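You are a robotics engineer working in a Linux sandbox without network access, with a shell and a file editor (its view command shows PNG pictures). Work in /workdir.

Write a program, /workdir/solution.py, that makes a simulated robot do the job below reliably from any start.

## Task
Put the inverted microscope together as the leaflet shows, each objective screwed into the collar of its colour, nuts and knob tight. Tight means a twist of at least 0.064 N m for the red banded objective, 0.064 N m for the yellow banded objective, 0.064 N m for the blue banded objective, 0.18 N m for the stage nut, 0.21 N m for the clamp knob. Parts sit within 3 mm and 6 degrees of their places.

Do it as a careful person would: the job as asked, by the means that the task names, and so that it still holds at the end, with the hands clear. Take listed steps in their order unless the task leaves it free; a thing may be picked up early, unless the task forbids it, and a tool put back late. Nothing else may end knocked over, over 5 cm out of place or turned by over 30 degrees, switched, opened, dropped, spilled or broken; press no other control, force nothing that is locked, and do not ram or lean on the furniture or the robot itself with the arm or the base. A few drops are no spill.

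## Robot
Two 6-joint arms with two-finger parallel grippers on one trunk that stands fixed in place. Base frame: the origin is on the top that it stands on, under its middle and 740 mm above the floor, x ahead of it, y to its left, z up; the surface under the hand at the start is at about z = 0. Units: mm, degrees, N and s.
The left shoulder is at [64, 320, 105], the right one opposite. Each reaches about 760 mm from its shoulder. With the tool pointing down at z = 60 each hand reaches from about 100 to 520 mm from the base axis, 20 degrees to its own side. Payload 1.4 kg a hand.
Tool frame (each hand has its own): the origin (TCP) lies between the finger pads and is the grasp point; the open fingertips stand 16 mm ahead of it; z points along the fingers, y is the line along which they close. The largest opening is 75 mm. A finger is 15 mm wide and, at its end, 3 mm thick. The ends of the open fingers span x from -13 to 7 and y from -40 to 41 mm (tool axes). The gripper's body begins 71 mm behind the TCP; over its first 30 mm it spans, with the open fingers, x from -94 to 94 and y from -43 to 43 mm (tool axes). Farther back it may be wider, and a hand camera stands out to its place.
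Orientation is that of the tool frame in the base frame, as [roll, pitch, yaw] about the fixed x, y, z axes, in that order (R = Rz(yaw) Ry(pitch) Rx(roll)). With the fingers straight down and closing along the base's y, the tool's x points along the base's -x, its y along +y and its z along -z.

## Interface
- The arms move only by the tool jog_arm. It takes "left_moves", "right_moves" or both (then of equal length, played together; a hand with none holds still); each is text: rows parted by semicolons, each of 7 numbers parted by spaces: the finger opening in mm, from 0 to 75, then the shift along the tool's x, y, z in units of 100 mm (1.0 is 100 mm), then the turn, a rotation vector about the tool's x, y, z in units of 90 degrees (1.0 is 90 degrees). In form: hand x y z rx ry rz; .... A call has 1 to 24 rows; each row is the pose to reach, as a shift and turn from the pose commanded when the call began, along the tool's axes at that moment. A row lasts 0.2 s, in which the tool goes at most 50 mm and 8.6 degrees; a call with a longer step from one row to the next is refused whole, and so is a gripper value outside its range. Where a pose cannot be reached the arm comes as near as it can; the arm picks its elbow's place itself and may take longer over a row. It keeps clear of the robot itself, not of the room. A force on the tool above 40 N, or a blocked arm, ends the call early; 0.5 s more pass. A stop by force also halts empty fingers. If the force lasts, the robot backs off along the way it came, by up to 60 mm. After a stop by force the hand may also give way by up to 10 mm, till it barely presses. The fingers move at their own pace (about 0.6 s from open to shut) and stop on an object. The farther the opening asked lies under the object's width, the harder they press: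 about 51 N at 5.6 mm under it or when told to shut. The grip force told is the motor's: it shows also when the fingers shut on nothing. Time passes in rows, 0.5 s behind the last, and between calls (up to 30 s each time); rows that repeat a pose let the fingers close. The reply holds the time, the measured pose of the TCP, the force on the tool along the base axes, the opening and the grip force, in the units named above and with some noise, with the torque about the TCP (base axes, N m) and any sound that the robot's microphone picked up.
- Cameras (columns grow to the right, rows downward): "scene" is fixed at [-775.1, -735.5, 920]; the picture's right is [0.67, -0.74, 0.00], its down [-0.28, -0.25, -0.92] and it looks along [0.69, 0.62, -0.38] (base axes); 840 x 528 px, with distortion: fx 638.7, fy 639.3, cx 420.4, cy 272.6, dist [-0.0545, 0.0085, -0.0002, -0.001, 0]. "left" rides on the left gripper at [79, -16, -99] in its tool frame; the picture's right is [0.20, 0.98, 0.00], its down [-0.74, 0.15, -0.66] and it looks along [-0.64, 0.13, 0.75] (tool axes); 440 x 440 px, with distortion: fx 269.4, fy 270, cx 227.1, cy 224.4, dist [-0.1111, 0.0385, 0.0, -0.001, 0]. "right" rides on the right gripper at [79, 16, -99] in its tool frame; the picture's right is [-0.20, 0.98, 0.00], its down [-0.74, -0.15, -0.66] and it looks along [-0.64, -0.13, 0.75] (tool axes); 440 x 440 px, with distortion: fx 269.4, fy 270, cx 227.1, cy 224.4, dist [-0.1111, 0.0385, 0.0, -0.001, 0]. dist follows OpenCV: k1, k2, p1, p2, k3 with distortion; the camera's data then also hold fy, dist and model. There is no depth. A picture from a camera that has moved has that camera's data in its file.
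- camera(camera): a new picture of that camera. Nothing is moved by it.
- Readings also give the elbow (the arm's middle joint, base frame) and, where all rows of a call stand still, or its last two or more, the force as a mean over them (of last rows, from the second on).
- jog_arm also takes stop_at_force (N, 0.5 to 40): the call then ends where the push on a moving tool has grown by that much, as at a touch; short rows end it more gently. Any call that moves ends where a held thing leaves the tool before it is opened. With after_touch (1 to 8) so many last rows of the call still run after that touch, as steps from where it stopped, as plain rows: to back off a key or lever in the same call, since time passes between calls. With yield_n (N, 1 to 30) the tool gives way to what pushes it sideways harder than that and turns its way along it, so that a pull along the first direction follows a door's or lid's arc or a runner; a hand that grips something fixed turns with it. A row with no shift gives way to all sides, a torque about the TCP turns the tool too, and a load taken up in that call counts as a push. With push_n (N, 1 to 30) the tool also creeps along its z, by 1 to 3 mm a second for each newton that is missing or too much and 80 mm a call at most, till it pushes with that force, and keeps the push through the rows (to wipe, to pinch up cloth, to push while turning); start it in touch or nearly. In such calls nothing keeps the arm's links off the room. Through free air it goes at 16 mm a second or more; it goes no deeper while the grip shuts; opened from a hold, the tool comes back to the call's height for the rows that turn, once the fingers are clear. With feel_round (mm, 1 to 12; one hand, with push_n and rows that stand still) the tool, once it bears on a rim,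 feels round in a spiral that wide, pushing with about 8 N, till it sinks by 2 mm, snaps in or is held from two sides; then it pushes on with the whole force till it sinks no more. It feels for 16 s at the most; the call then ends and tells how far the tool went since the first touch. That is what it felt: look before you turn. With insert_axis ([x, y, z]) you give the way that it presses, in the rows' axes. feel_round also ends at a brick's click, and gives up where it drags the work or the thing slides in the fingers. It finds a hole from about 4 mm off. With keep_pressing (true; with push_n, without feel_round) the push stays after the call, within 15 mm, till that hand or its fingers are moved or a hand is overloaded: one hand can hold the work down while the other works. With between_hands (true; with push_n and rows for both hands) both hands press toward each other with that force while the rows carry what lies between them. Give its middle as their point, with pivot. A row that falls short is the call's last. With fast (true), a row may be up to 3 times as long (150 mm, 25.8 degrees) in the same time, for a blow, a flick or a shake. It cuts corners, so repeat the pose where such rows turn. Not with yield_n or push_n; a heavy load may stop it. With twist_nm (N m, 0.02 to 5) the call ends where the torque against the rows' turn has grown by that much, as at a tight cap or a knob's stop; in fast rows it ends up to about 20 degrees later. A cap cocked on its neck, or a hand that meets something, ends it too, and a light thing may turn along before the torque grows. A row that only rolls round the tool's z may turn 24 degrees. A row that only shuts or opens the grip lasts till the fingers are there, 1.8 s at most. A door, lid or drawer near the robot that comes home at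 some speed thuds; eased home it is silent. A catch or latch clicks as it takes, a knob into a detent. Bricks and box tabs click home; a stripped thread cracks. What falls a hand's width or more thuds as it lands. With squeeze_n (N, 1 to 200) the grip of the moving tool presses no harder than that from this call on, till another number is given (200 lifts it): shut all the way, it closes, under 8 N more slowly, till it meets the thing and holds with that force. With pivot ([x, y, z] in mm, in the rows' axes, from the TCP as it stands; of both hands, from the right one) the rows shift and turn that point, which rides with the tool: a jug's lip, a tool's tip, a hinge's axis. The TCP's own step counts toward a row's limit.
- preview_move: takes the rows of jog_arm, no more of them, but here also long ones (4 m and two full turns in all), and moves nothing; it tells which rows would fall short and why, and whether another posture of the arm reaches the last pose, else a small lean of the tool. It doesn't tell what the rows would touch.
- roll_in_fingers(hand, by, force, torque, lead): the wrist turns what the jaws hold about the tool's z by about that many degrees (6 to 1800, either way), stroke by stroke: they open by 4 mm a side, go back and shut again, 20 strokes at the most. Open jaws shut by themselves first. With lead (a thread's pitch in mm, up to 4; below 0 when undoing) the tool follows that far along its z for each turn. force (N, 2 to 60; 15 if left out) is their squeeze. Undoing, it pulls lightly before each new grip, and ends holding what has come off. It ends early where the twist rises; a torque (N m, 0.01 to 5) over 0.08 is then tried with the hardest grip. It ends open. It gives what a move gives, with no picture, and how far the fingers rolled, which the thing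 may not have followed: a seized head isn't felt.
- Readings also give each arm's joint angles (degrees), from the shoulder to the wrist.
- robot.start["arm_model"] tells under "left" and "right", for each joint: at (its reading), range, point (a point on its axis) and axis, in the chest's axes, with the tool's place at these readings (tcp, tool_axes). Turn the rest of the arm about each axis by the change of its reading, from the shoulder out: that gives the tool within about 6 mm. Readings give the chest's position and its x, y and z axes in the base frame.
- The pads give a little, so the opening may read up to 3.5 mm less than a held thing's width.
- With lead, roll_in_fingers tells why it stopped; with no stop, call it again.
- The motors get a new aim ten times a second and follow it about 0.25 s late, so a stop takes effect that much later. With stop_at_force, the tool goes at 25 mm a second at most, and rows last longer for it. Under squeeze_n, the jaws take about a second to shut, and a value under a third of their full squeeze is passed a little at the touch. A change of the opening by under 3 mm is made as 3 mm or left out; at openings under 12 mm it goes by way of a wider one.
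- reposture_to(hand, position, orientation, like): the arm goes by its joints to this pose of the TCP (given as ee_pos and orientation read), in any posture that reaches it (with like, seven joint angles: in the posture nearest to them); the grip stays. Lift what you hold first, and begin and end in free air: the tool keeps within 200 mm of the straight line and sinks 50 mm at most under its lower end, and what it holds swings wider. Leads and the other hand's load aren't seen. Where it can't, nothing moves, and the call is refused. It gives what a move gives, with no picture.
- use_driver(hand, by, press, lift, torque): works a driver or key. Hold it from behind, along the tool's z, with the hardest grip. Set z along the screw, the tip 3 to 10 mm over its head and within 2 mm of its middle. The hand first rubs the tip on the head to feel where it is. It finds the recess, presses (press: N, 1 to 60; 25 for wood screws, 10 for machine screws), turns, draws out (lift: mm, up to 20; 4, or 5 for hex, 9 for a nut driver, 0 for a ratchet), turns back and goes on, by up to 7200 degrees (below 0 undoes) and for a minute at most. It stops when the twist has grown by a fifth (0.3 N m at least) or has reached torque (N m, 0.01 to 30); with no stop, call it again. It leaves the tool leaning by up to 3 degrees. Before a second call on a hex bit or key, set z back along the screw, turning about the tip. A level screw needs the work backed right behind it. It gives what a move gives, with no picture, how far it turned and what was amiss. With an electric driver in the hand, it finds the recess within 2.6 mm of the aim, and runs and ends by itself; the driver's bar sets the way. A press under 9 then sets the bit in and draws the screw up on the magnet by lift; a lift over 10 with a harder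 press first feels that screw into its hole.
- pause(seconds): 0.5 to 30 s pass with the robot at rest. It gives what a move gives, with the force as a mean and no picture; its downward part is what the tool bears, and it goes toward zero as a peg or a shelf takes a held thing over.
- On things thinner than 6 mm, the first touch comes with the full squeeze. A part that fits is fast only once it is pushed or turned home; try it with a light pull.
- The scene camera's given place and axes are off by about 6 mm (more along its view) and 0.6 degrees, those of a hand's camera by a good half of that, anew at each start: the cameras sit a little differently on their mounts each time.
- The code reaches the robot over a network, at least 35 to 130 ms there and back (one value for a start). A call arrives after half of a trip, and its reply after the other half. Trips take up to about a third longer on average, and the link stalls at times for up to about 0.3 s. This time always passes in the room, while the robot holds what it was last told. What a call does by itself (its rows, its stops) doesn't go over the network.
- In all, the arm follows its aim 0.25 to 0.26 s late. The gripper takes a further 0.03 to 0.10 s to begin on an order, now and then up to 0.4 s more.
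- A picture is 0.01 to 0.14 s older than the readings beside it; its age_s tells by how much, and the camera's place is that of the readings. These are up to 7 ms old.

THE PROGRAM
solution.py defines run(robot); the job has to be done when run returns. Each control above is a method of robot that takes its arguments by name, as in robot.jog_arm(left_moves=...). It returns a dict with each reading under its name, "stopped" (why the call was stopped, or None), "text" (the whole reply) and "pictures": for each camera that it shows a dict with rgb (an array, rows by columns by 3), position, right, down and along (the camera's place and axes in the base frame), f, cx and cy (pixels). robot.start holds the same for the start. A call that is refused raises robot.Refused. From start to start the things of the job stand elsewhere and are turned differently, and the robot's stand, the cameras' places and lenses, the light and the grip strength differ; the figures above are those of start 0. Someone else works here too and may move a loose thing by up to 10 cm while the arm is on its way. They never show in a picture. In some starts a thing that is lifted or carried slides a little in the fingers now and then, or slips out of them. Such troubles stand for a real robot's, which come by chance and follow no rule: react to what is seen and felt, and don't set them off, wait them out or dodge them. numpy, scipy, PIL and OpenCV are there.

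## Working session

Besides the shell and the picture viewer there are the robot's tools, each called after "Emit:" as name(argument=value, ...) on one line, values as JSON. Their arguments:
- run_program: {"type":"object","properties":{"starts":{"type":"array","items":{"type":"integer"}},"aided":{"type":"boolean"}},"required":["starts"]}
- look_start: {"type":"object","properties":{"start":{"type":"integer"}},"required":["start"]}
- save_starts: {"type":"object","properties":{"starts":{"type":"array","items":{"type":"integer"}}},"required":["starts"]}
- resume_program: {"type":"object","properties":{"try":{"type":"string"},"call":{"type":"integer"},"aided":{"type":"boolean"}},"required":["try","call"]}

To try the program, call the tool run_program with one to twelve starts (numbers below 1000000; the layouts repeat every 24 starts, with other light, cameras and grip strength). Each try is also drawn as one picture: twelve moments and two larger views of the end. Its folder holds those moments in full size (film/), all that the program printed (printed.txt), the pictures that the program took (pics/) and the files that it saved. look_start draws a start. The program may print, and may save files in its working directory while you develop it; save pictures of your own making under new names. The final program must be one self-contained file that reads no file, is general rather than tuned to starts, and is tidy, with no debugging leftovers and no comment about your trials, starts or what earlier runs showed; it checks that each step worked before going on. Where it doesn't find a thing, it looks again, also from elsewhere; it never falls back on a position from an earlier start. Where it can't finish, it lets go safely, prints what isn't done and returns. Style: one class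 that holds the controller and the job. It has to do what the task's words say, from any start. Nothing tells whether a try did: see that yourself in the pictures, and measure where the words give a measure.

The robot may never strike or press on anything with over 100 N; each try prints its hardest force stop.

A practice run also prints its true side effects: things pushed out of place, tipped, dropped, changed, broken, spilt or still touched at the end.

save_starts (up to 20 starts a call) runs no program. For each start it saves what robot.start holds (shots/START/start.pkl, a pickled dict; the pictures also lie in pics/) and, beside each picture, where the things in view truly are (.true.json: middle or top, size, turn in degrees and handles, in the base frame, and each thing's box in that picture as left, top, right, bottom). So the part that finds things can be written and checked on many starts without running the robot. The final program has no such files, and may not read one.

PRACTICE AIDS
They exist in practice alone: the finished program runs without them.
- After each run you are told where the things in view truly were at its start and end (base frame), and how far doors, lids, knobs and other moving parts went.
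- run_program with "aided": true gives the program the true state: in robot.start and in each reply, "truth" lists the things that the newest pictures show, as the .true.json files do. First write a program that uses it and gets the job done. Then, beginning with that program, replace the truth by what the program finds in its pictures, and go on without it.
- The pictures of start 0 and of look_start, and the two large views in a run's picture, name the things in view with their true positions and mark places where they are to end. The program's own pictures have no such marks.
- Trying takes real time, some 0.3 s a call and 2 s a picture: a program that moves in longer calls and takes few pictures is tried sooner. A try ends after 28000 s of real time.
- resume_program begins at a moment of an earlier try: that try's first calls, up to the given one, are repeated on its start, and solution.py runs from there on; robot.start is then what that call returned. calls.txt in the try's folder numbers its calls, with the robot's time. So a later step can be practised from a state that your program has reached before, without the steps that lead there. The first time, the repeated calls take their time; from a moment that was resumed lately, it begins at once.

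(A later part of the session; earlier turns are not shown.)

```bash
cd /workdir && cat src/b_see.py
```

```text
# ---------------------------------------------------------------- the job

STOCK = {kind: 2 if kind in ('stage nut', 'eyepiece', 'eyecup') else 1 for kind in MODELS}
# Turn about its own axis after which a thing looks the same (others: any turn).
PERIOD = {'stand': 360, 'leaflet': 360, 'nosepiece': 360, 'lamp arm': 360, 'stage plate': 180, 'lamp pillar': 180}


def job_step(name, kind, host, seat, depth, twist=0., lead=1., rest=0.):
    """A part, what it goes on, its final pose there, and how far it slides on.

    A screwed part also has the torque that makes it tight, its lead, and the height at which its thread takes.
    """
    return Record(name=name, kind=kind, host=host, seat=seat, depth=depth, twist=twist, lead=lead, rest=rest)


STEPS = [
    job_step('nosepiece', 'nosepiece', 'stand', pose((28, 0, 52.2)), 10.1),
    *[job_step(kind, kind, 'nosepiece', COLLARS[colour] @ shift(Z, 7.75), 5, .064, .75, 2.3)
      for kind, colour in (('red objective', RED), ('yellow objective', YELLOW), ('blue objective', BLUE))],
    job_step('stage plate', 'stage plate', 'stand', shift(Z, 110), 22),
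    *[job_step(f'stage nut {i + 1}', 'stage nut', 'stand', pose((x, y, 120)), 12, .18, 1, 6) for i, (x, y) in enumerate(STUDS)],
    job_step('dish ring', 'dish ring', 'stage plate', shift(Z, 3), 7),
    job_step('culture dish', 'culture dish', 'dish ring', shift(Z, 12), 5),
    job_step('lamp pillar', 'lamp pillar', 'stand', pose((112.55, 0, 50)), 50),
    job_step('lamp arm', 'lamp arm', 'lamp pillar', shift(Z, 146), 35),
    job_step('clamp knob', 'clamp knob', 'lamp pillar', shift(Z, 168), 13, .21, 1, 6),
    job_step('condenser', 'condenser', 'lamp arm', LAMP_RING @ shift(Z, -19.9), 36.2),
    job_step('light filter', 'light filter', 'condenser', shift(Z, 42.3), 5.7),
    job_step('lamp housing', 'lamp housing', 'lamp arm', LAMP_RING @ shift(Z, 16.3), 12),
    *[job_step(f'eyepiece {i + 1}', 'eyepiece', 'stand', tube @ shift(Z, -22), 22) for i, tube in enumerate(TUBES)],
    *[job_step(f'eyecup {i + 1}', 'eyecup', f'eyepiece {i + 1}', shift(Z, 43.8), 10.2) for i in range(2)]]

# Where each part can be gripped: x, y and the fingertips' height in its own
# frame, its width there, the hand's headings and a handicap.
ALONG, ACROSS, ROUND = (0, 180), (90, 270), range(0, 360, 15)
GRIPS = {
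    'nosepiece': [(0, 0, 15, 21.2, ROUND, 0)],
    'red objective': [(0, 0, 18.6, 22.5, ROUND, 0)],
    'yellow objective': [(0, 0, 20, 22.5, ROUND, 0)],
    'blue objective': [(0, 0, 24, 22.5, ROUND, 0)],
    'stage plate': [(0, y, 2, 52.5, ALONG, 0) for y in (48.5, -48.5)] + [(x, 0, 2, 57.5, ACROSS, 3) for x in (51, -51)],
    'stage nut': [(0, 0, 4, 26, ROUND, 0)],
    'dish ring': [(0, 0, 9, 58, ROUND, 0)],
    'culture dish': [(0, 0, 6.8, 35, ROUND, 0)],
    'lamp pillar': [(0, 0, z, width, turns, 0) for z in (100, 120) for width, turns in ((32, ALONG), (26, ACROSS))],
    'lamp arm': [(-40, 0, 3, 22.6, ALONG, 0), (0, 0, 5, 39.4, ALONG, 5)],
    'clamp knob': [(0, 0, 4, 31.7, ROUND, 0)],
    'condenser': [(0, 0, 38, 39.7, ROUND, 0)],
    'light filter': [(0, 0, 7.5, 31.6, ROUND, 0)],
    'lamp housing': [(0, 0, 22, 49.5, ROUND, 0)],
    'eyepiece': [(0, 0, 29, 29.7, ROUND, 0)],
    'eyecup': [(0, 0, 9, 38, ROUND, 0)]}
SQUEEZE = {'culture dish': 8, 'eyecup': 12, 'light filter': 20}
PITCHES = np.array([0, 7, 14, 21, 28, 36, 45, 55])
PAD = shift(Z, 10)
ON_TABLE = (5, 5, .1, .1, .1, 5)
FOUND = .55
HIGH, LOW = 195, 62


def grip_poses(place, pitch, turn):
    """Hand poses that put the fingertips at a place, leaning by `pitch` about their closing line."""
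    lowest = 5.5 * np.cos(np.radians(pitch)) + 6.6 * np.sin(np.radians(pitch))
    return pose(place) @ shift(Z, lowest) @ spin(Z, turn) @ spin(Y, 180 - pitch) @ inverse(PAD)


def idle_turn(kind, offset):
    """The share of a pose's turn about z that makes no difference to a kind of thing."""
    turn = np.degrees(np.arctan2(offset[1, 0] - offset[0, 1], offset[0, 0] + offset[1, 1]))
    return PERIOD[kind] * round(turn / PERIOD[kind]) if kind in PERIOD else turn


class Assembler:
    """Controls both arms, keeps track of all things, and does the job."""

    def __init__(self, robot):
        self.robot = robot
        self.state, self.cov = np.zeros(0), np.zeros((0, 0))
        self.things = [Record(kind=kind, frame=None, carrier=None, trust=0, slots=self.new_slots(ON_TABLE))
                       for kind, count in STOCK.items() for _ in range(count)]
        self.arms = [self.new_arm(name) for name in ('left', 'right')]
        self.note(robot.start)
        self.fitted = {}
        self.random = np.random.default_rng(0)
        cells = grid(np.arange(0, 760, 25), np.arange(-950, 951, 25), [15])
        self.cells = cells[self.in_work_area(cells)]
        self.unseen, self.searching = np.ones(len(self.cells)), False

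    # ------------------------------------------------------------ the filter

    def new_slots(self, spread):
        start = len(self.state)
        self.state, self.cov = np.pad(self.state, (0, len(spread))), np.pad(self.cov, (0, len(spread)))
        slots = np.arange(start, len(self.state))
        self.cov[slots, slots] = np.square(spread)
        return slots

    def new_arm(self, name):
        start = self.robot.start
        foot = np.add(start['arm_model'][name]['point'][0], start['chest position'])
        read = self.read_pose(start, name)
        return Record(name=name, base=pose((*foot[:2], 0)), slots=self.new_slots(ARM_SPREAD), aim=read, last_look=read,
                      mount=inverse(read) @ self.camera_pose(start['pictures'][name]), opening=75., opened=75.,
                      table=None, held=None, way_out=None, blocked=np.zeros((0, 6)), parked=False)

    @staticmethod
    def read_pose(reply, name):
        turn = Rotation.from_euler('xyz', reply[name + '_orientation'], degrees=True)
        return pose(reply[name + '_ee_pos'], turn.as_rotvec(degrees=True))

    @staticmethod
    def camera_pose(picture):
        turn = Rotation.from_matrix(np.transpose([picture[key] for key in ('right', 'down', 'along')]))
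        return pose(picture['position'], turn.as_rotvec(degrees=True))

    def note(self, reply):
        for arm in self.arms:
            arm.read, arm.gap = self.read_pose(reply, arm.name), reply[arm.name + '_finger_gap']
            arm.force, arm.torque = (np.array(reply[arm.name + key]) for key in ('_contact_force', '_wrist_torque'))

    def tool(self, arm, state=None):
        """Where a hand truly is."""
        state = self.state if state is None else state
        return chain(arm.base, solve(arm.base, arm.read)[0], state[..., arm.slots])[-1]

    def camera(self, arm, state=None):
        state = self.state if state is None else state
        return self.tool(arm, state) @ arm.mount @ twist(state[..., arm.slots[MOUNT]])

    def place_of(self, thing, state=None):
        """Where a thing truly is. It rests on the table, in a hand or on the stand."""
        if thing.frame is None:
            raise RuntimeError(f'the {thing.kind} is not where it was')
        state = self.state if state is None else state
        own = thing.frame @ twist(state[thing.slots])
        if thing.carrier is None:
            return own
        return (self.tool if self.is_arm(thing.carrier) else self.place_of)(thing.carrier, state) @ own

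    def is_arm(self, carrier):
        return any(carrier is arm for arm in self.arms)

    def put(self, thing, frame, spread, carrier=None, axes=None):
        """Start a thing's estimate afresh at a pose in its carrier. The spread is along its own axes or along `axes`."""
        thing.frame, thing.carrier = frame, carrier
        self.state[thing.slots] = self.cov[thing.slots] = self.cov[:, thing.slots] = 0
        root = np.linalg.solve(screws(frame), screws(frame if axes is None else axes)) * spread
        self.cov[np.ix_(thing.slots, thing.slots)] = root @ root.T

    def ancestry(self, thing):
        """A thing and all that carries it."""
        if thing is None or self.is_arm(thing):
            return []
        return [thing] + self.ancestry(thing.carrier)

    def motions(self, state):
        """For each hand, camera and thing: the world motion that each entry of the state gives it."""
        found = {}
        for arm in self.arms:
            nudged = np.tile(state, (len(arm.slots), 1))
            nudged[np.arange(len(arm.slots)), arm.slots] += .01
            for key, locate in ((id(arm), self.tool), (arm.name, self.camera)):
                here, found[key] = locate(arm, state), np.zeros((6, len(state)))
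                found[key][:, arm.slots] = screws(here) @ untwist(inverse(here) @ locate(arm, nudged)).T / .01
        for thing in sorted(self.known(), key=lambda thing: len(self.ancestry(thing))):
            found[id(thing)] = found.get(id(thing.carrier), np.zeros((6, len(state)))).copy()
            found[id(thing)][:, thing.slots] = screws(self.place_of(thing, state))
        return found

    def known(self, kind=None):
        return [thing for thing in self.things
                if kind in (None, thing.kind) and all(link.frame is not None for link in self.ancestry(thing))]

    # ------------------------------------------------------------ seeing

    def picture(self, arm):
        """Take a picture, and let the drift forget as much as the hand has moved since the last one."""
        shot = self.robot.camera(camera=arm.name)['pictures'][arm.name]
        arm.read = self.camera_pose(shot) @ inverse(arm.mount)
        moved, arm.last_look = untwist(inverse(arm.last_look) @ arm.read), arm.read
        keep, slots = np.exp(-.6 - norm(moved[:3]) / 100 - norm(moved[3:]) / 30), arm.slots[PLAY.start:]
        self.state[slots] *= keep
        self.cov[slots] *= keep
        self.cov[:, slots] *= keep
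        self.cov[slots, slots] += (1 - keep ** 2) * ARM_SPREAD[PLAY.start:] ** 2
        image = cv2.GaussianBlur(np.asarray(shot['rgb'], np.float32), (0, 0), .6)
        noise = np.median(norm(image[:200, 2:] - image[:200, :-2]))
        view = Record(arm=arm, image=image, grain=max(.6 * noise, .008 * np.median(image[:200])), maps={},
                      lens=np.array([[shot['f'], 0, shot['cx']], [0, shot['fy'], shot['cy']], [0, 0, 1]]),
                      distortion=np.array(shot['dist'], float))
        rows, columns = image.shape[:2]
        pixels = grid(np.arange(2, rows, 4), np.arange(2, columns, 4))[:, ::-1]
        rays, camera = rays_of(view, pixels), self.camera(arm)
        owner = cast(self.scene(arm, self.state), rays)[2]
        hand = ((owner >= 0) & (owner < 3)).reshape(-1, len(range(2, columns, 4))).astype(np.uint8)
        view.open = cv2.dilate(cv2.resize(hand, (columns, rows), interpolation=cv2.INTER_NEAREST), np.ones((7, 7))) == 0
        bare = pixels[(owner < 0) & self.in_work_area(self.on_level(camera, rays, 0)) & view.open[pixels[:, 1], pixels[:, 0]]]
        if len(bare) > 1500 or arm.table is None:
            arm.table = np.median(hues(image)[bare[:, 1], bare[:, 0]], 0)
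        view.table = arm.table
        return view

    @staticmethod
    def on_level(camera, rays, height):
        """Where rays from a camera meet a level plane."""
        rays = rays @ camera[:3, :3].T
        return camera[:3, 3] + rays * ((height - camera[2, 3]) / np.minimum(rays[:, 2], -1e-3))[:, None]

    def in_work_area(self, points):
        reach = np.array([norm(points[..., :2] - arm.base[:2, 3]) for arm in self.arms])
        return (reach.min(0) < 700) & (reach.min(0) > 90) & (norm(points[..., :2]) > 70) & (points[..., 0] > -20)

    def scene(self, arm, state):
        """Models and poses in a hand's camera: its fingers, its palm, then all known things."""
        seen_from = inverse(self.camera(arm, state))
        tool = seen_from @ self.tool(arm, state)
        hand = [(finger, tool @ shift(Y, side * arm.gap / 2)) for finger, side in zip(FINGERS, (1, -1))] + [(PALM, tool)]
        return hand + [(MODELS[thing.kind], seen_from @ self.place_of(thing, state)) for thing in self.known()]

    def index_of(self, thing):
        return 3 + [other is thing for other in self.known()].index(True)

    def match(self, view, things, reaches=(3, 2.5, 2, 2), fingers=False, guess=None):
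        """Fit the state to a picture's edges, without yet believing it.

        `guess` maps points in the camera to where a coarse search has found them.
        """
        arm, state = view.arm, self.state.copy()
        owners = [arm] * 3 + self.known()
        subjects = [i for i, owner in enumerate(owners) if any(owner is thing for thing in things) or i < 2 * fingers]
        motions, cov = self.motions(state), self.cov
        for stage, reach in enumerate([None] * (guess is not None) + list(reaches)):
            scene, camera = self.scene(arm, state), self.camera(arm, state)
            if stage % 2 == 0 or stage == 1 and guess is not None:
                edges = trace(view, scene, subjects)
                if not len(edges.curve):
                    return Record(state=self.state, cov=self.cov, quality={}, extent={}, surprise=0, agreed=0, expected=0)
                room = elbow_room(edges)
            frames = np.array([frame for _, frame in scene])
            point = carry(frames[edges.owner], edges.local[:, None])[:, 0]
            pixel = project(view, point)
            if reach is None:
                offset = ((project(view, carry(guess, point)) - pixel) * edges.normal).sum(1)
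                clear, weight = 0 * offset, .2
            else:
                offset, clear = measure(view, edges, pixel, reach, room if reach <= 3 else None)
                weight = clear * (room.min(1) > 2.2) / (1 + (offset / (.25 * reach)) ** 2) / (.17 * reach) ** 2
            weight = weight * np.minimum(1, 5 / np.bincount(edges.curve)[edges.curve])
            slope = np.stack([((project(view, point + .01 * axis) - pixel) * edges.normal).sum(1) / .01
                              for axis in (X, Y, Z)], -1) @ camera[:3, :3].T
            rows = np.c_[slope, np.cross(carry(camera, point), slope)]
            information, pull = np.zeros_like(self.cov), np.zeros_like(state)
            for index in np.unique(edges.owner):
                mine, motion = edges.owner == index, motions[id(owners[index])] - motions[arm.name]
                weighted = rows[mine].T * weight[mine]
                information += motion.T @ (weighted @ rows[mine]) @ motion
                pull += motion.T @ (weighted @ (offset[mine] + rows[mine] @ (motion @ (state - self.state))))
            gain = np.linalg.inv(np.eye(len(state)) + information @ self.cov)
            cov = self.cov @ gain
            state, surprise = self.state + cov @ pull, (gain @ pull) @ cov @ pull
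        plain = edges.sides[:, 0] == edges.sides[:, 1]
        count = np.where(plain, .3, 1) * np.where(room.min(1) > 2.2, 1, .2)
        agreed = np.bincount(edges.owner, count * (clear > .2) * (abs(offset) < .9), len(owners))
        extent = np.bincount(edges.owner, count, len(owners))
        return Record(state=state, cov=(cov + cov.T) / 2, surprise=surprise, agreed=agreed.sum(), expected=extent.sum(),
                      quality={id(owners[i]): agreed[i] / (extent[i] + 1) for i in subjects},
                      extent={id(owners[i]): extent[i] for i in subjects})

    def believe(self, fit):
        self.state, self.cov = fit.state, fit.cov

    def search(self, view, kind, count=3):
        """The likeliest poses of a kind of thing standing on the table, best first, with their ratings."""
        body, camera, period = MODELS[kind], self.camera(view.arm), PERIOD.get(kind, 0)
        slack = 2 if body.radius < 80 else 4 if body.radius < 150 else 5
        rows, columns = view.open.shape
        pixels = grid(np.arange(0, columns, slack), np.arange(0, rows, slack))
        points = self.on_level(camera, rays_of(view, pixels), body.centre[2])
        distance = norm(points - camera[:3, 3])
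        pixel_size = body.radius * view.lens[0, 0] / distance
        keep = self.in_work_area(points) & (distance < 650) & (pixel_size < 330)
        for thing in self.known():
            keep &= self.distance_to([thing], points) > 0
        materials = np.r_[body.cones[:, 10], body.quads[:, 12]]
        key = CREAM if CREAM in materials else int(materials.max() if kind.count('objective') == 0 else materials[3])
        if key != STEEL:
            present = (likeness(view, slack)[key] < .6) | ~view.open
            keep &= cv2.distanceTransform(present.astype(np.uint8), cv2.DIST_L2, 3)[pixels[:, 1], pixels[:, 0]] < .5 * pixel_size
        cells, found = (pixels // (22 * slack)) @ [1, 100], []
        for cell in np.unique(cells[keep]):
            spots = points[keep & (cells == cell)]
            size = pixel_size[keep & (cells == cell)].mean()
            turns = np.arange(0, 30, np.clip(130 * slack / size, 5, 15)) if period else np.zeros(1)
            for yaw in np.arange(0, period or 1, 30):
                frames = pose(spots[:, None], (yaw + turns)[:, None] * Z).reshape(-1, 4, 4) @ pose(-body.centre)
                middle = pose(spots.mean(0), (yaw + turns.mean()) * Z) @ pose(-body.centre)
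                edges = trace(view, [(body, inverse(camera) @ middle)], [0], max(3, size / 7), slack + 1, False)
                edges = subset(edges, slice(None, None, len(edges.curve) // 70 + 1))
                rating = rate(view, edges, inverse(camera) @ frames, slack)
                found.append((rating.max(), frames[rating.argmax()]))
        best = []
        for rating, frame in sorted(found, key=lambda item: -item[0]):
            change = [untwist(inverse(other) @ frame) for _, other in best]
            if len(best) < count and all(norm(c[:3]) > .4 * body.radius or period and abs(c[5]) > 25 for c in change):
                best.append((rating, frame))
        return best

    def distance_to(self, things, points):
        """Signed distance from points to the nearest solid of some things, up to 130 mm."""
        flat = points.reshape(-1, 3)
        nearest = np.full(len(flat), 130.)
        for thing in things:
            body = MODELS[thing.kind]
            local = carry(inverse(self.place_of(thing)), flat)
            near = np.flatnonzero(((local - body.centre) ** 2).sum(1) < (body.radius + 130) ** 2)
            for solid in body.solids if len(near) else ():
                beyond = abs(carry(solid[:12].reshape(3, 4), local[near]))
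                if not solid[13]:
                    beyond = np.c_[norm(beyond[:, :2]), np.full(len(near), -1e3), beyond[:, 2]]
                beyond -= solid[12:]
                nearest[near] = np.minimum(nearest[near], norm(np.maximum(beyond, 0)) + np.minimum(beyond.max(1), 0))
        return nearest.reshape(points.shape[:-1])

    def calibrate_mount(self, view):
        """Find how the camera sits on the hand from where it sees the fingers."""
        view = Record(**{**vars(view), 'open': view.open | True})
        edges = trace(view, self.scene(view.arm, self.state)[:3], (0, 1), aside=3)
        edges.local = edges.point
        moves = pose(grid(*[np.arange(-9, 9.1, 1.5)] * 3))
        fits = [self.match(view, [], (4, 3, 2, 2), True, moves[i]) for i in np.argsort(-rate(view, edges, moves, 2))[:4]]
        best = max(fits, key=lambda fit: fit.agreed)
        self.believe(best)
        return best.agreed / best.expected

    def appraise(self, view, thing, state):
        """How well a thing's edges and colours agree with a picture."""
        scene = self.scene(view.arm, state)
        index = self.index_of(thing)
        edges = trace(view, scene, [index], 3)
        return rate(view, edges, scene[index][1][None], 1)[0] if len(edges.curve) else 0

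    def try_out(self, view, thing, frame):
        """Fit a thing on the table from a rough pose, and return how convincing it looks there."""
        body, seen_from = MODELS[thing.kind], inverse(self.camera(view.arm))
        step = norm(carry(seen_from @ frame, [body.centre]))[0] / view.lens[0, 0] * max(1, body.radius / 60)
        span = np.arange(-4, 5)
        moves = grid(span * step, span * step, span * 1.5 if thing.kind in PERIOD else [0])
        frames = frame @ pose(body.centre) @ pose(moves * [1, 1, 0], moves * Z) @ pose(-body.centre)
        edges = trace(view, [(body, seen_from @ frame)], [0], 5, 3, False)
        self.put(thing, frames[rate(view, edges, seen_from @ frames, 2).argmax()], ON_TABLE)
        fit = self.match(view, [thing], (4, 3, 2, 2) if body.radius < 150 else (8, 7, 6, 5, 4, 3, 2, 2))
        rating = self.appraise(view, thing, fit.state)
        return np.sqrt(rating * fit.quality.get(id(thing), 0)), fit

    def scan(self, view, kinds):
        """Look in a picture for those things of some kinds whose place is not known."""
        def missing(kind):
            return next((thing for thing in self.things if thing.kind == kind and thing.frame is None), None)

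        finds = []
        for kind in filter(missing, kinds):
            thing = missing(kind)
            for rating, frame in self.search(view, kind):
                if rating > .2:
                    merit = self.try_out(view, thing, frame)[0]
                    finds.append((merit, kind, thing.frame, rating))
                    thing.frame = None
        for merit, kind, frame, rating in sorted(finds, key=lambda find: -find[0]):
            thing = missing(kind)
            if merit > FOUND and thing and self.distance_to(self.known(), carry(frame, [MODELS[kind].centre]))[0] > 5:
                self.believe(self.try_out(view, thing, frame)[1])
                thing.trust = 0
                self.log('FOUND', kind, merit, untwist(self.place_of(thing))[[0, 1, 5]])

    def loosen(self, thing, spread, axes):
        """Allow for a thing having moved along some axes, which are given in its carrier."""
        root = np.linalg.solve(screws(thing.frame), screws(axes)) * spread
        self.cov[np.ix_(thing.slots, thing.slots)] += root @ root.T

    def track(self, view, thing, axes, spread, loosen=True):
        """Follow a thing that may have moved along some axes, which are given in its carrier."""
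        scene, index = self.scene(view.arm, self.state), self.index_of(thing)
        edges = trace(view, scene, [index], 4, 3)
        edges = subset(edges, slice(None, None, len(edges.curve) // 120 + 1))
        edges.local, about = edges.point, scene[index][1] @ inverse(thing.frame) @ axes
        spread = spread * np.repeat([1, min(1, 25 / MODELS[thing.kind].radius)], 3)
        draws = self.random.normal(size=(4000, 6)) * np.linspace(0, 1.5, 4000)[:, None]
        moves = about @ twist(draws * spread) @ inverse(about)
        rating = rate(view, edges, moves, 2) / (1 + norm(draws) / 25) if len(edges.curve) > 8 else np.zeros(1)
        self.loosen(thing, .07 * spread, axes)
        if rating.max() > 1.12 * rating[0]:
            self.log('slip', thing.kind, (draws * spread)[rating.argmax()], rating.max(), rating[0])
            self.loosen(thing, loosen * .7 * spread, axes)
            self.believe(self.match(view, [thing], guess=moves[rating.argmax()]))

    def look(self, arm, released=None):
        """Take a picture and update everything in it. Things that are plainly not where they were are sought anew."""
        view = self.picture(arm)
        if arm.held:
            self.track(view, arm.held, PAD, (3, .3, 4, .7, 5, .5), arm.held.trust > 0)
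        things = [thing for thing in self.known() if thing.kind != 'leaflet']
        if released:
            self.believe(self.fit_scene(view, [thing for thing in things if thing is not released]))
            self.track(view, released, released.frame, (3, 3, 3, 4, 4, 2))
        first = fit = self.match(view, [released]) if released else self.fit_scene(view, things)
        doubted = [id(thing) for thing in things if fit.quality.get(id(thing), 0) < .35 and fit.extent.get(id(thing))]
        if doubted:
            fit = self.fit_scene(view, [thing for thing in things if id(thing) not in doubted and not released])
        self.believe(fit)
        view.merit = {id(thing): np.sqrt(self.appraise(view, thing, self.state) * first.quality[id(thing)])
                      for thing in things if first.extent.get(id(thing), 0) > 12}
        self.log('look', view, arm.name, f'{fit.agreed:.0f}/{fit.expected:.0f} s{fit.surprise:.0f}', [(t.kind, view.merit[id(t)]) for t in things if id(t) in view.merit])
        for thing in things:
            merit = view.merit.get(id(thing), .5)
            thing.trust = max(min(thing.trust + int(merit > .6) - int(merit < .42) - int(merit < .2), 2), -1)
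            if thing.trust < 0 and thing.carrier is None:
                self.forget(thing)
        if any(thing.frame is None for thing in self.things):
            self.scan(view, ['stand'])
            self.scan(view, ['leaflet'])
            if self.known('stand') and self.known('leaflet') or self.searching:
                self.scan(view, list(GRIPS))
                self.unseen *= 1 - .85 * self.sight(arm, self.camera(arm), self.cells, True)
        return view

    def forget(self, thing):
        """A thing is not where it was: the table round that place has to be searched again."""
        self.log('forget', thing.kind)
        apart = norm(self.cells - carry(self.place_of(thing), [MODELS[thing.kind].centre]))
        self.unseen = np.maximum(self.unseen, .02 + np.exp(-(apart / 110) ** 2))
        thing.frame = thing.carrier = None

    def fit_scene(self, view, things):
        """Match a picture; if the camera's pose is uncertain, search its turn first."""
        arm, resting = view.arm, [thing for thing in things if not self.is_arm(thing.carrier)]
        fit = self.match(view, things) if things else None
        camera, turning = self.camera(arm), np.linalg.solve(screws(self.camera(arm)), self.motions(self.state)[arm.name])
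        spread = np.sqrt(np.diag(turning @ self.cov @ turning.T))
        doubt = norm(spread[3:5]) + norm(spread[:2]) / 5
        if resting and (doubt > .6 or fit.agreed < .5 * fit.expected):
            scene = self.scene(arm, self.state)
            edges = trace(view, scene, [3 + i for i, thing in enumerate(self.known()) if any(thing is r for r in resting)], 7, 4)
            edges = subset(edges, slice(None, None, len(edges.curve) // 200 + 1))
            edges.local = edges.point
            span = np.arange(-1, 1.01, .6 / min(max(2.5 * doubt, 2.4), 10.2)) * min(max(2.5 * doubt, 2.4), 10.2)
            turns = grid(span, span, np.arange(-int(spread[5] * 1.5), int(spread[5] * 1.5) + 1) * 1.5)
            rating = rate(view, edges, pose(turn=turns), 3) if len(edges.curve) else np.zeros(len(turns))
            for _ in range(3):
                best = turns[rating.argmax()]
                other = self.match(view, things, (7, 6, 5, 4, 3, 2, 2), guess=pose(turn=best))
                fit = max(fit, other, key=lambda fit: fit.agreed - fit.surprise / 2)
                rating[norm(turns - best) < 1.6] = 0
        return fit or Record(state=self.state, cov=self.cov, quality={}, extent={}, surprise=0, agreed=0, expected=0)
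```

```bash
cd /workdir && cat src/c_move.py
```

```text
    # ------------------------------------------------------------ moving

    def joints_for(self, arm, tools):
        """Joint readings that truly put a hand at some poses, and the degrees they have to spare."""
        read = tools
        for _ in range(3):
            read = read @ inverse(chain(arm.base, solve(arm.base, read)[0], self.state[arm.slots])[-1]) @ tools
        return solve(arm.base, read)

    def reading_for(self, arm, tools):
        return chain(arm.base, self.joints_for(arm, tools)[0])[-1]

    def jog(self, arm, reads, hold=0, **options):
        """Send a hand through poses as its motors read them. Returns why it was stopped, if it was."""
        reads = np.array([arm.aim] * (arm.opening != arm.opened) + [*reads] + [reads[-1]] * hold)
        arm.opened = arm.opening
        for first in range(0, len(reads), 24):
            rows = untwist(inverse(arm.aim) @ reads[first:first + 24]) / np.repeat([100, 90], 3)
            text = ';'.join(' '.join(f'{value:.5f}' for value in (arm.opening, *row)) for row in rows)
            reply = self.robot.jog_arm(**{arm.name + '_moves': text}, **options)
            self.note(reply)
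            arm.aim, arm.parked = reads[first + len(rows) - 1], False
            short = any(words in reply['text'] for words in ('out of reach', 'short by'))
            if reply['stopped'] or short or 'push_n' in options:
                arm.aim = arm.read
            if self.check_load(arm):
                raise RuntimeError('a part slipped out of the fingers')
            if short:
                arm.blocked = np.vstack([arm.blocked, solve(arm.base, arm.read)[0]])
                raise RuntimeError('the arm could not follow its path')
            if reply['stopped']:
                return reply['stopped']
        return None

    def check_load(self, arm):
        """Tell whether a hand has lost its load; that then has to be found again."""
        lost = arm.held and arm.gap < arm.width - 6
        if lost:
            self.forget(arm.held)
            arm.held = None
        return lost

    def follow(self, arm, tools, pace=1., hold=2, **options):
        """Take a hand smoothly along closely spaced poses as read."""
        steps = untwist(inverse(tools[:-1]) @ tools[1:])
        length = np.r_[0, np.cumsum(np.maximum(norm(steps[:, :3]) / 36, norm(steps[:, 3:]) / 7) / pace + 1e-9)]
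        rows = int(length[-1] + min(2, 1.5 * np.sqrt(length[-1]))) + 1
        speed = np.minimum(np.minimum(np.arange(rows) + 1, rows - np.arange(rows)), 3)
        place = np.interp(np.cumsum(speed) / speed.sum() * length[-1], length, np.arange(len(tools)))
        index = np.minimum(place.astype(int), len(steps) - 1)
        return self.jog(arm, tools[index] @ twist(steps[index] * (place - index)[:, None]), hold, **options)

    def slide(self, arm, goal, pace=.5, **options):
        """Move a hand along a straight line to a true pose."""
        start = self.tool(arm)
        way = start @ twist(np.linspace(0, 1, 6)[:, None] * untwist(inverse(start) @ goal))
        reads = self.reading_for(arm, way)
        return self.follow(arm, np.array([arm.aim, *reads[1:]]), pace, **options)

    def back_off(self, arm, length):
        """Leave a part or a seat the way the hand came, as far as the arm reaches."""
        goals = shift(arm.way_out, np.linspace(0, length, 12)) @ self.tool(arm)
        reached = np.cumprod(self.joints_for(arm, goals)[1] > -1).sum()
        self.slide(arm, goals[max(reached - 1, 0)], hold=1)

    def set_fingers(self, arm, opening, squeeze=200):
        arm.opening = float(np.clip(opening, 0, 75))
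        self.jog(arm, [arm.aim], 0 if opening else 2, squeeze_n=squeeze)

    def room(self, arm, joints, gap, things, floor, held=None):
        """Least free room round an arm at stacks of joint readings. `held` is a ball cover of its load."""
        frames = chain(arm.base, joints, self.state[arm.slots])
        balls = np.vstack([hand_balls(gap, arm.mount)] + [held] * (held is not None))
        hand, links = carry(frames[-1], balls[:, :3]), link_balls(frames)
        points, radii = np.concatenate([hand, links[..., 9:, :]], -2), np.r_[balls[:, 3], LINK_BALLS[9:, 4]]
        own = np.concatenate([links[..., :9, :], np.broadcast_to(LINK_BALLS[:9, 4:], links[..., :9, :1].shape)], -1)
        rooms = [(np.minimum(self.distance_to(things, points), points[..., 2] - floor) - radii - 8 * (radii > 15)).min(-1),
                 3 * (between(hand, balls[:, 3], own) - 18), 3 * (between(points, radii, TRUNK) - 22)]
        if len(arm.blocked):
            rooms.append(10 * (norm(joints[..., None, :] - arm.blocked).min(-1) - 5))
        return np.minimum.reduce(rooms)

    def free_room(self, arm, joints):
        """Room for a journey: high over things not yet found, and wide of the pillar while it stands free."""
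        things = [thing for thing in self.known() if not self.is_arm(thing.carrier)]
        held = arm.held and cover(MODELS[arm.held.kind], inverse(self.tool(arm)) @ self.place_of(arm.held))
        pillar = self.known('lamp pillar')
        floor = LOW if pillar and pillar[0].trust > 0 or arm.held else HIGH
        room = self.room(arm, joints, arm.gap, things, floor - 22, held)
        if pillar and pillar[0].carrier is None:
            room = np.minimum(room, .4 * self.room(arm, joints, arm.gap, pillar, -99, held))
        return room

    def route(self, arm, ends, margin):
        """The shortest way between two postures through random raised ones that keeps some margin, as straight legs."""
        upright = arm.held is not None and arm.held.kind == 'culture dish'
        share = self.random.choice([0, 0, .15, .3, .5, .7, .85, 1, 1], (400, 1))
        tools = chain(arm.base, ends[0] + share * (ends[1] - ends[0]))[-1]
        outward = unit((tools[:, :3, 3] - arm.base[:3, 3]) * [1, 1, 0])
        offsets = self.random.uniform((-170, -60, 0, 0, -50), (50, 60, 190, 35 * (not upright), 50), (400, 5))
        out, side, up, lean, turn = (offsets * self.random.uniform(.2, 1.2, (400, 1))).T[..., None]
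        tools[:, :3, :3] = (pose(turn=-lean * np.cross(Z, outward)) @ pose(turn=turn * Z) @ tools)[:, :3, :3]
        tools[:, :3, 3] += out * outward + side * np.cross(Z, outward) + up * Z
        vias, spare = solve(arm.base, tools)
        vias = vias[spare > 2]
        nodes = np.r_[ends, vias[self.free_room(arm, vias) > margin + 2][:70]]
        tips, rooms = chain(arm.base, ends)[-1][:, :3, 3], self.free_room(arm, ends)
        lengths = norm((nodes[:, None] - nodes) * [7, 6, 6, 4, 3, 1.5]) + 30
        legs = {}
        while len(legs) < 250:
            before = shortest_path(lengths, directed=False, indices=0, return_predecessors=True)[1]
            if before[1] < 0:
                break
            way = [1]
            while way[0]:
                way.insert(0, before[way[0]])
            unchecked = [leg for leg in zip(way, way[1:]) if leg not in legs]
            if not unchecked:
                self.log('travel', arm.name, nodes[way].round(), len(legs), rooms, margin)
                return [legs[leg] for leg in zip(way, way[1:])]
            a, b = unchecked[0]
            joints = legs[a, b] = np.linspace(nodes[a], nodes[b], 3 + int(lengths[a, b] / 14))
            gone = norm(chain(arm.base, joints)[-1][:, None, :3, 3] - tips)
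            if (self.free_room(arm, joints) < np.minimum((rooms - 2 + margin * gone / 100).min(1), margin)).any():
                lengths[a, b] = lengths[b, a] = 0
        return None

    def travel(self, arm, goal):
        """Take a hand round all things to a true pose."""
        end, spare = self.joints_for(arm, goal)
        if spare < 0:
            raise RuntimeError('a pose is out of reach')
        ends = np.array([solve(arm.base, arm.read)[0], end])
        legs = next(filter(None, (self.route(arm, ends, margin) for margin in (20, 16, 12, 9, 7, 5))), None)
        if not legs:
            raise RuntimeError('there is no free way for the arm')
        arm.aim, arm.way_out = arm.read, None
        for leg in legs:
            if self.follow(arm, chain(arm.base, leg)[-1], .6 if arm.held else 1, 2 * (leg is legs[-1])):
                raise RuntimeError('the arm met something on its way')

    def lookout(self, arm, heading, reach, height, pitch, turn=0):
        """A pose of the hand in the axes of its arm; all numbers may be stacks."""
        place = np.multiply.outer(reach, X) + np.multiply.outer(height, Z)
        return arm.base @ spin(Z, heading) @ pose(place) @ spin(Z, turn) @ spin(Y, 180 - np.asarray(pitch))

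    def park(self, arm):
        if not arm.parked:
            self.travel(arm, self.lookout(arm, 95 if arm.name == 'left' else -30, 240, 225, 22))
            arm.parked = True

    def give_way_to(self, arm):
        self.park(self.arms[arm is self.arms[0]])

    # ------------------------------------------------------------ searching

    def sight(self, arm, cameras, points, hidden=False):
        """How well a hand's camera shows some points from each of many poses, from 0 to 1."""
        local = carry(inverse(cameras), points)
        pixel = project(arm.view, local)
        u, v = np.moveaxis(np.clip(pixel, 0, np.array(arm.view.open.shape[::-1]) - 1).astype(int), -1, 0)
        steep = (cameras[..., None, 2, 3] - points[:, 2]) / norm(local)
        value = arm.inner[v, u] * (local[..., 2] > 60) * np.clip(1.7 - norm(local) / 300, 0, 1) * np.clip(3 * steep - .6, 0, 1)
        if hidden:
            scene = [(MODELS[thing.kind], inverse(cameras) @ self.place_of(thing)) for thing in self.known()]
            shown = np.flatnonzero(value)
            value[shown] *= cast(scene, unit(local[shown]))[0] > norm(local[shown]) - 45
        return value

    def vantage(self, arm, points, weights):
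        """Go to where a hand's camera best shows some points, and look."""
        here = solve(arm.base, arm.read)[0]
        first = -90 if arm.name == 'left' else -15
        near = 480 if self.known('leaflet') else 260
        tools = self.lookout(arm, *self.random.uniform((first, 130, 90, 0, -75), (100, near, 250, 40, 75), (900, 5)).T)
        joints, spare = self.joints_for(arm, tools)
        keep = spare > 3
        keep[keep] = self.free_room(arm, joints[keep]) > 22 + min(self.doubt(arm, arm.read), 20)
        if not keep.any():
            raise RuntimeError('there is no free place to look from')
        tools, cameras = tools[keep], tools[keep] @ arm.mount
        ease = self.random.uniform(.85, 1, len(tools)) / (1 + abs(joints[keep] - here)[:, 0] / 200)
        best = np.argsort(-self.sight(arm, cameras, points) @ weights * ease)[:10]
        gains = [self.sight(arm, cameras[i], points, True) @ weights * ease[i] for i in best]
        self.travel(arm, tools[best[np.argmax(gains)]])
        return self.look(arm)

    def doubt(self, arm, tool, thing=None):
        """Spread of a hand's true place at a pose, as seen from a thing if one is given."""
        errors = self.state[arm.slots] + .01 * np.eye(len(arm.slots) + 1, len(arm.slots), -1)
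        tips = chain(arm.base, solve(arm.base, tool)[0], errors)[-1][:, :3, 3]
        slope = np.zeros((3, len(self.state)))
        slope[:, arm.slots] = (tips[1:] - tips[0]).T / .01
        if thing:
            motion = self.motions(self.state)[id(thing)]
            slope -= motion[:3] + np.cross(motion[3:].T, tips[0]).T
        return np.sqrt(np.trace(slope @ self.cov @ slope.T))

    def explore(self):
        """Look at what is left unsearched of the table, and again at things that were seen only once."""
        arm, lost = self.arms[0], any(thing.frame is None for thing in self.things)
        unsure = [carry(self.place_of(thing), [MODELS[thing.kind].centre])[0] for thing in self.known()
                  if thing.trust < 1 and thing.carrier is None and thing.kind != 'leaflet']
        stand = self.known('stand')
        centre = self.place_of(stand[0])[:3, 3] if stand else arm.base[:3, 3] + 250 * X
        weights = self.unseen * np.exp(-(norm(self.cells - centre) / 480) ** 4) * (self.distance_to(self.known(), self.cells) > 0)
        self.searching = True
        self.give_way_to(arm)
        self.vantage(arm, np.vstack([self.cells, *unsure]), np.r_[weights * lost, [8] * len(unsure)])

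    def survey(self):
        """Calibrate both cameras and find everything."""
        for arm in self.arms:
            arm.view = self.picture(arm)
            self.calibrate_mount(arm.view)
            border = np.pad(self.picture(arm).open[1:-1, 1:-1], 1).astype(np.uint8)
            arm.inner = np.clip(cv2.distanceTransform(border, cv2.DIST_L2, 3) / 25 - .3, 0, 1)
            here = self.tool(arm)
            heading = solve(arm.base, arm.read)[0][0]
            self.slide(arm, shift(Z, 225 - here[2, 3]) @ here @ pose(turn=-24 * spin(Z, heading)[:3, 1] @ here[:3, :3]), 1)
        left, right = self.arms
        self.park(right)
        for heading, reach in ((0, 140), (-15, 200), (20, 140)):
            if not (self.known('stand') and self.known('leaflet')):
                self.travel(left, self.lookout(left, heading, reach, 215, 26))
                self.look(left)
        for _ in range(30):
            if all(thing.frame is not None and (thing.trust > 0 or thing.kind == 'leaflet') for thing in self.things):
                break
            self.explore()
        if not self.known('stand'):
            raise RuntimeError('the stand cannot be found')
        self.fitted['stand'] = self.known('stand')[0]
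        self.log('CK', 'survey')
```

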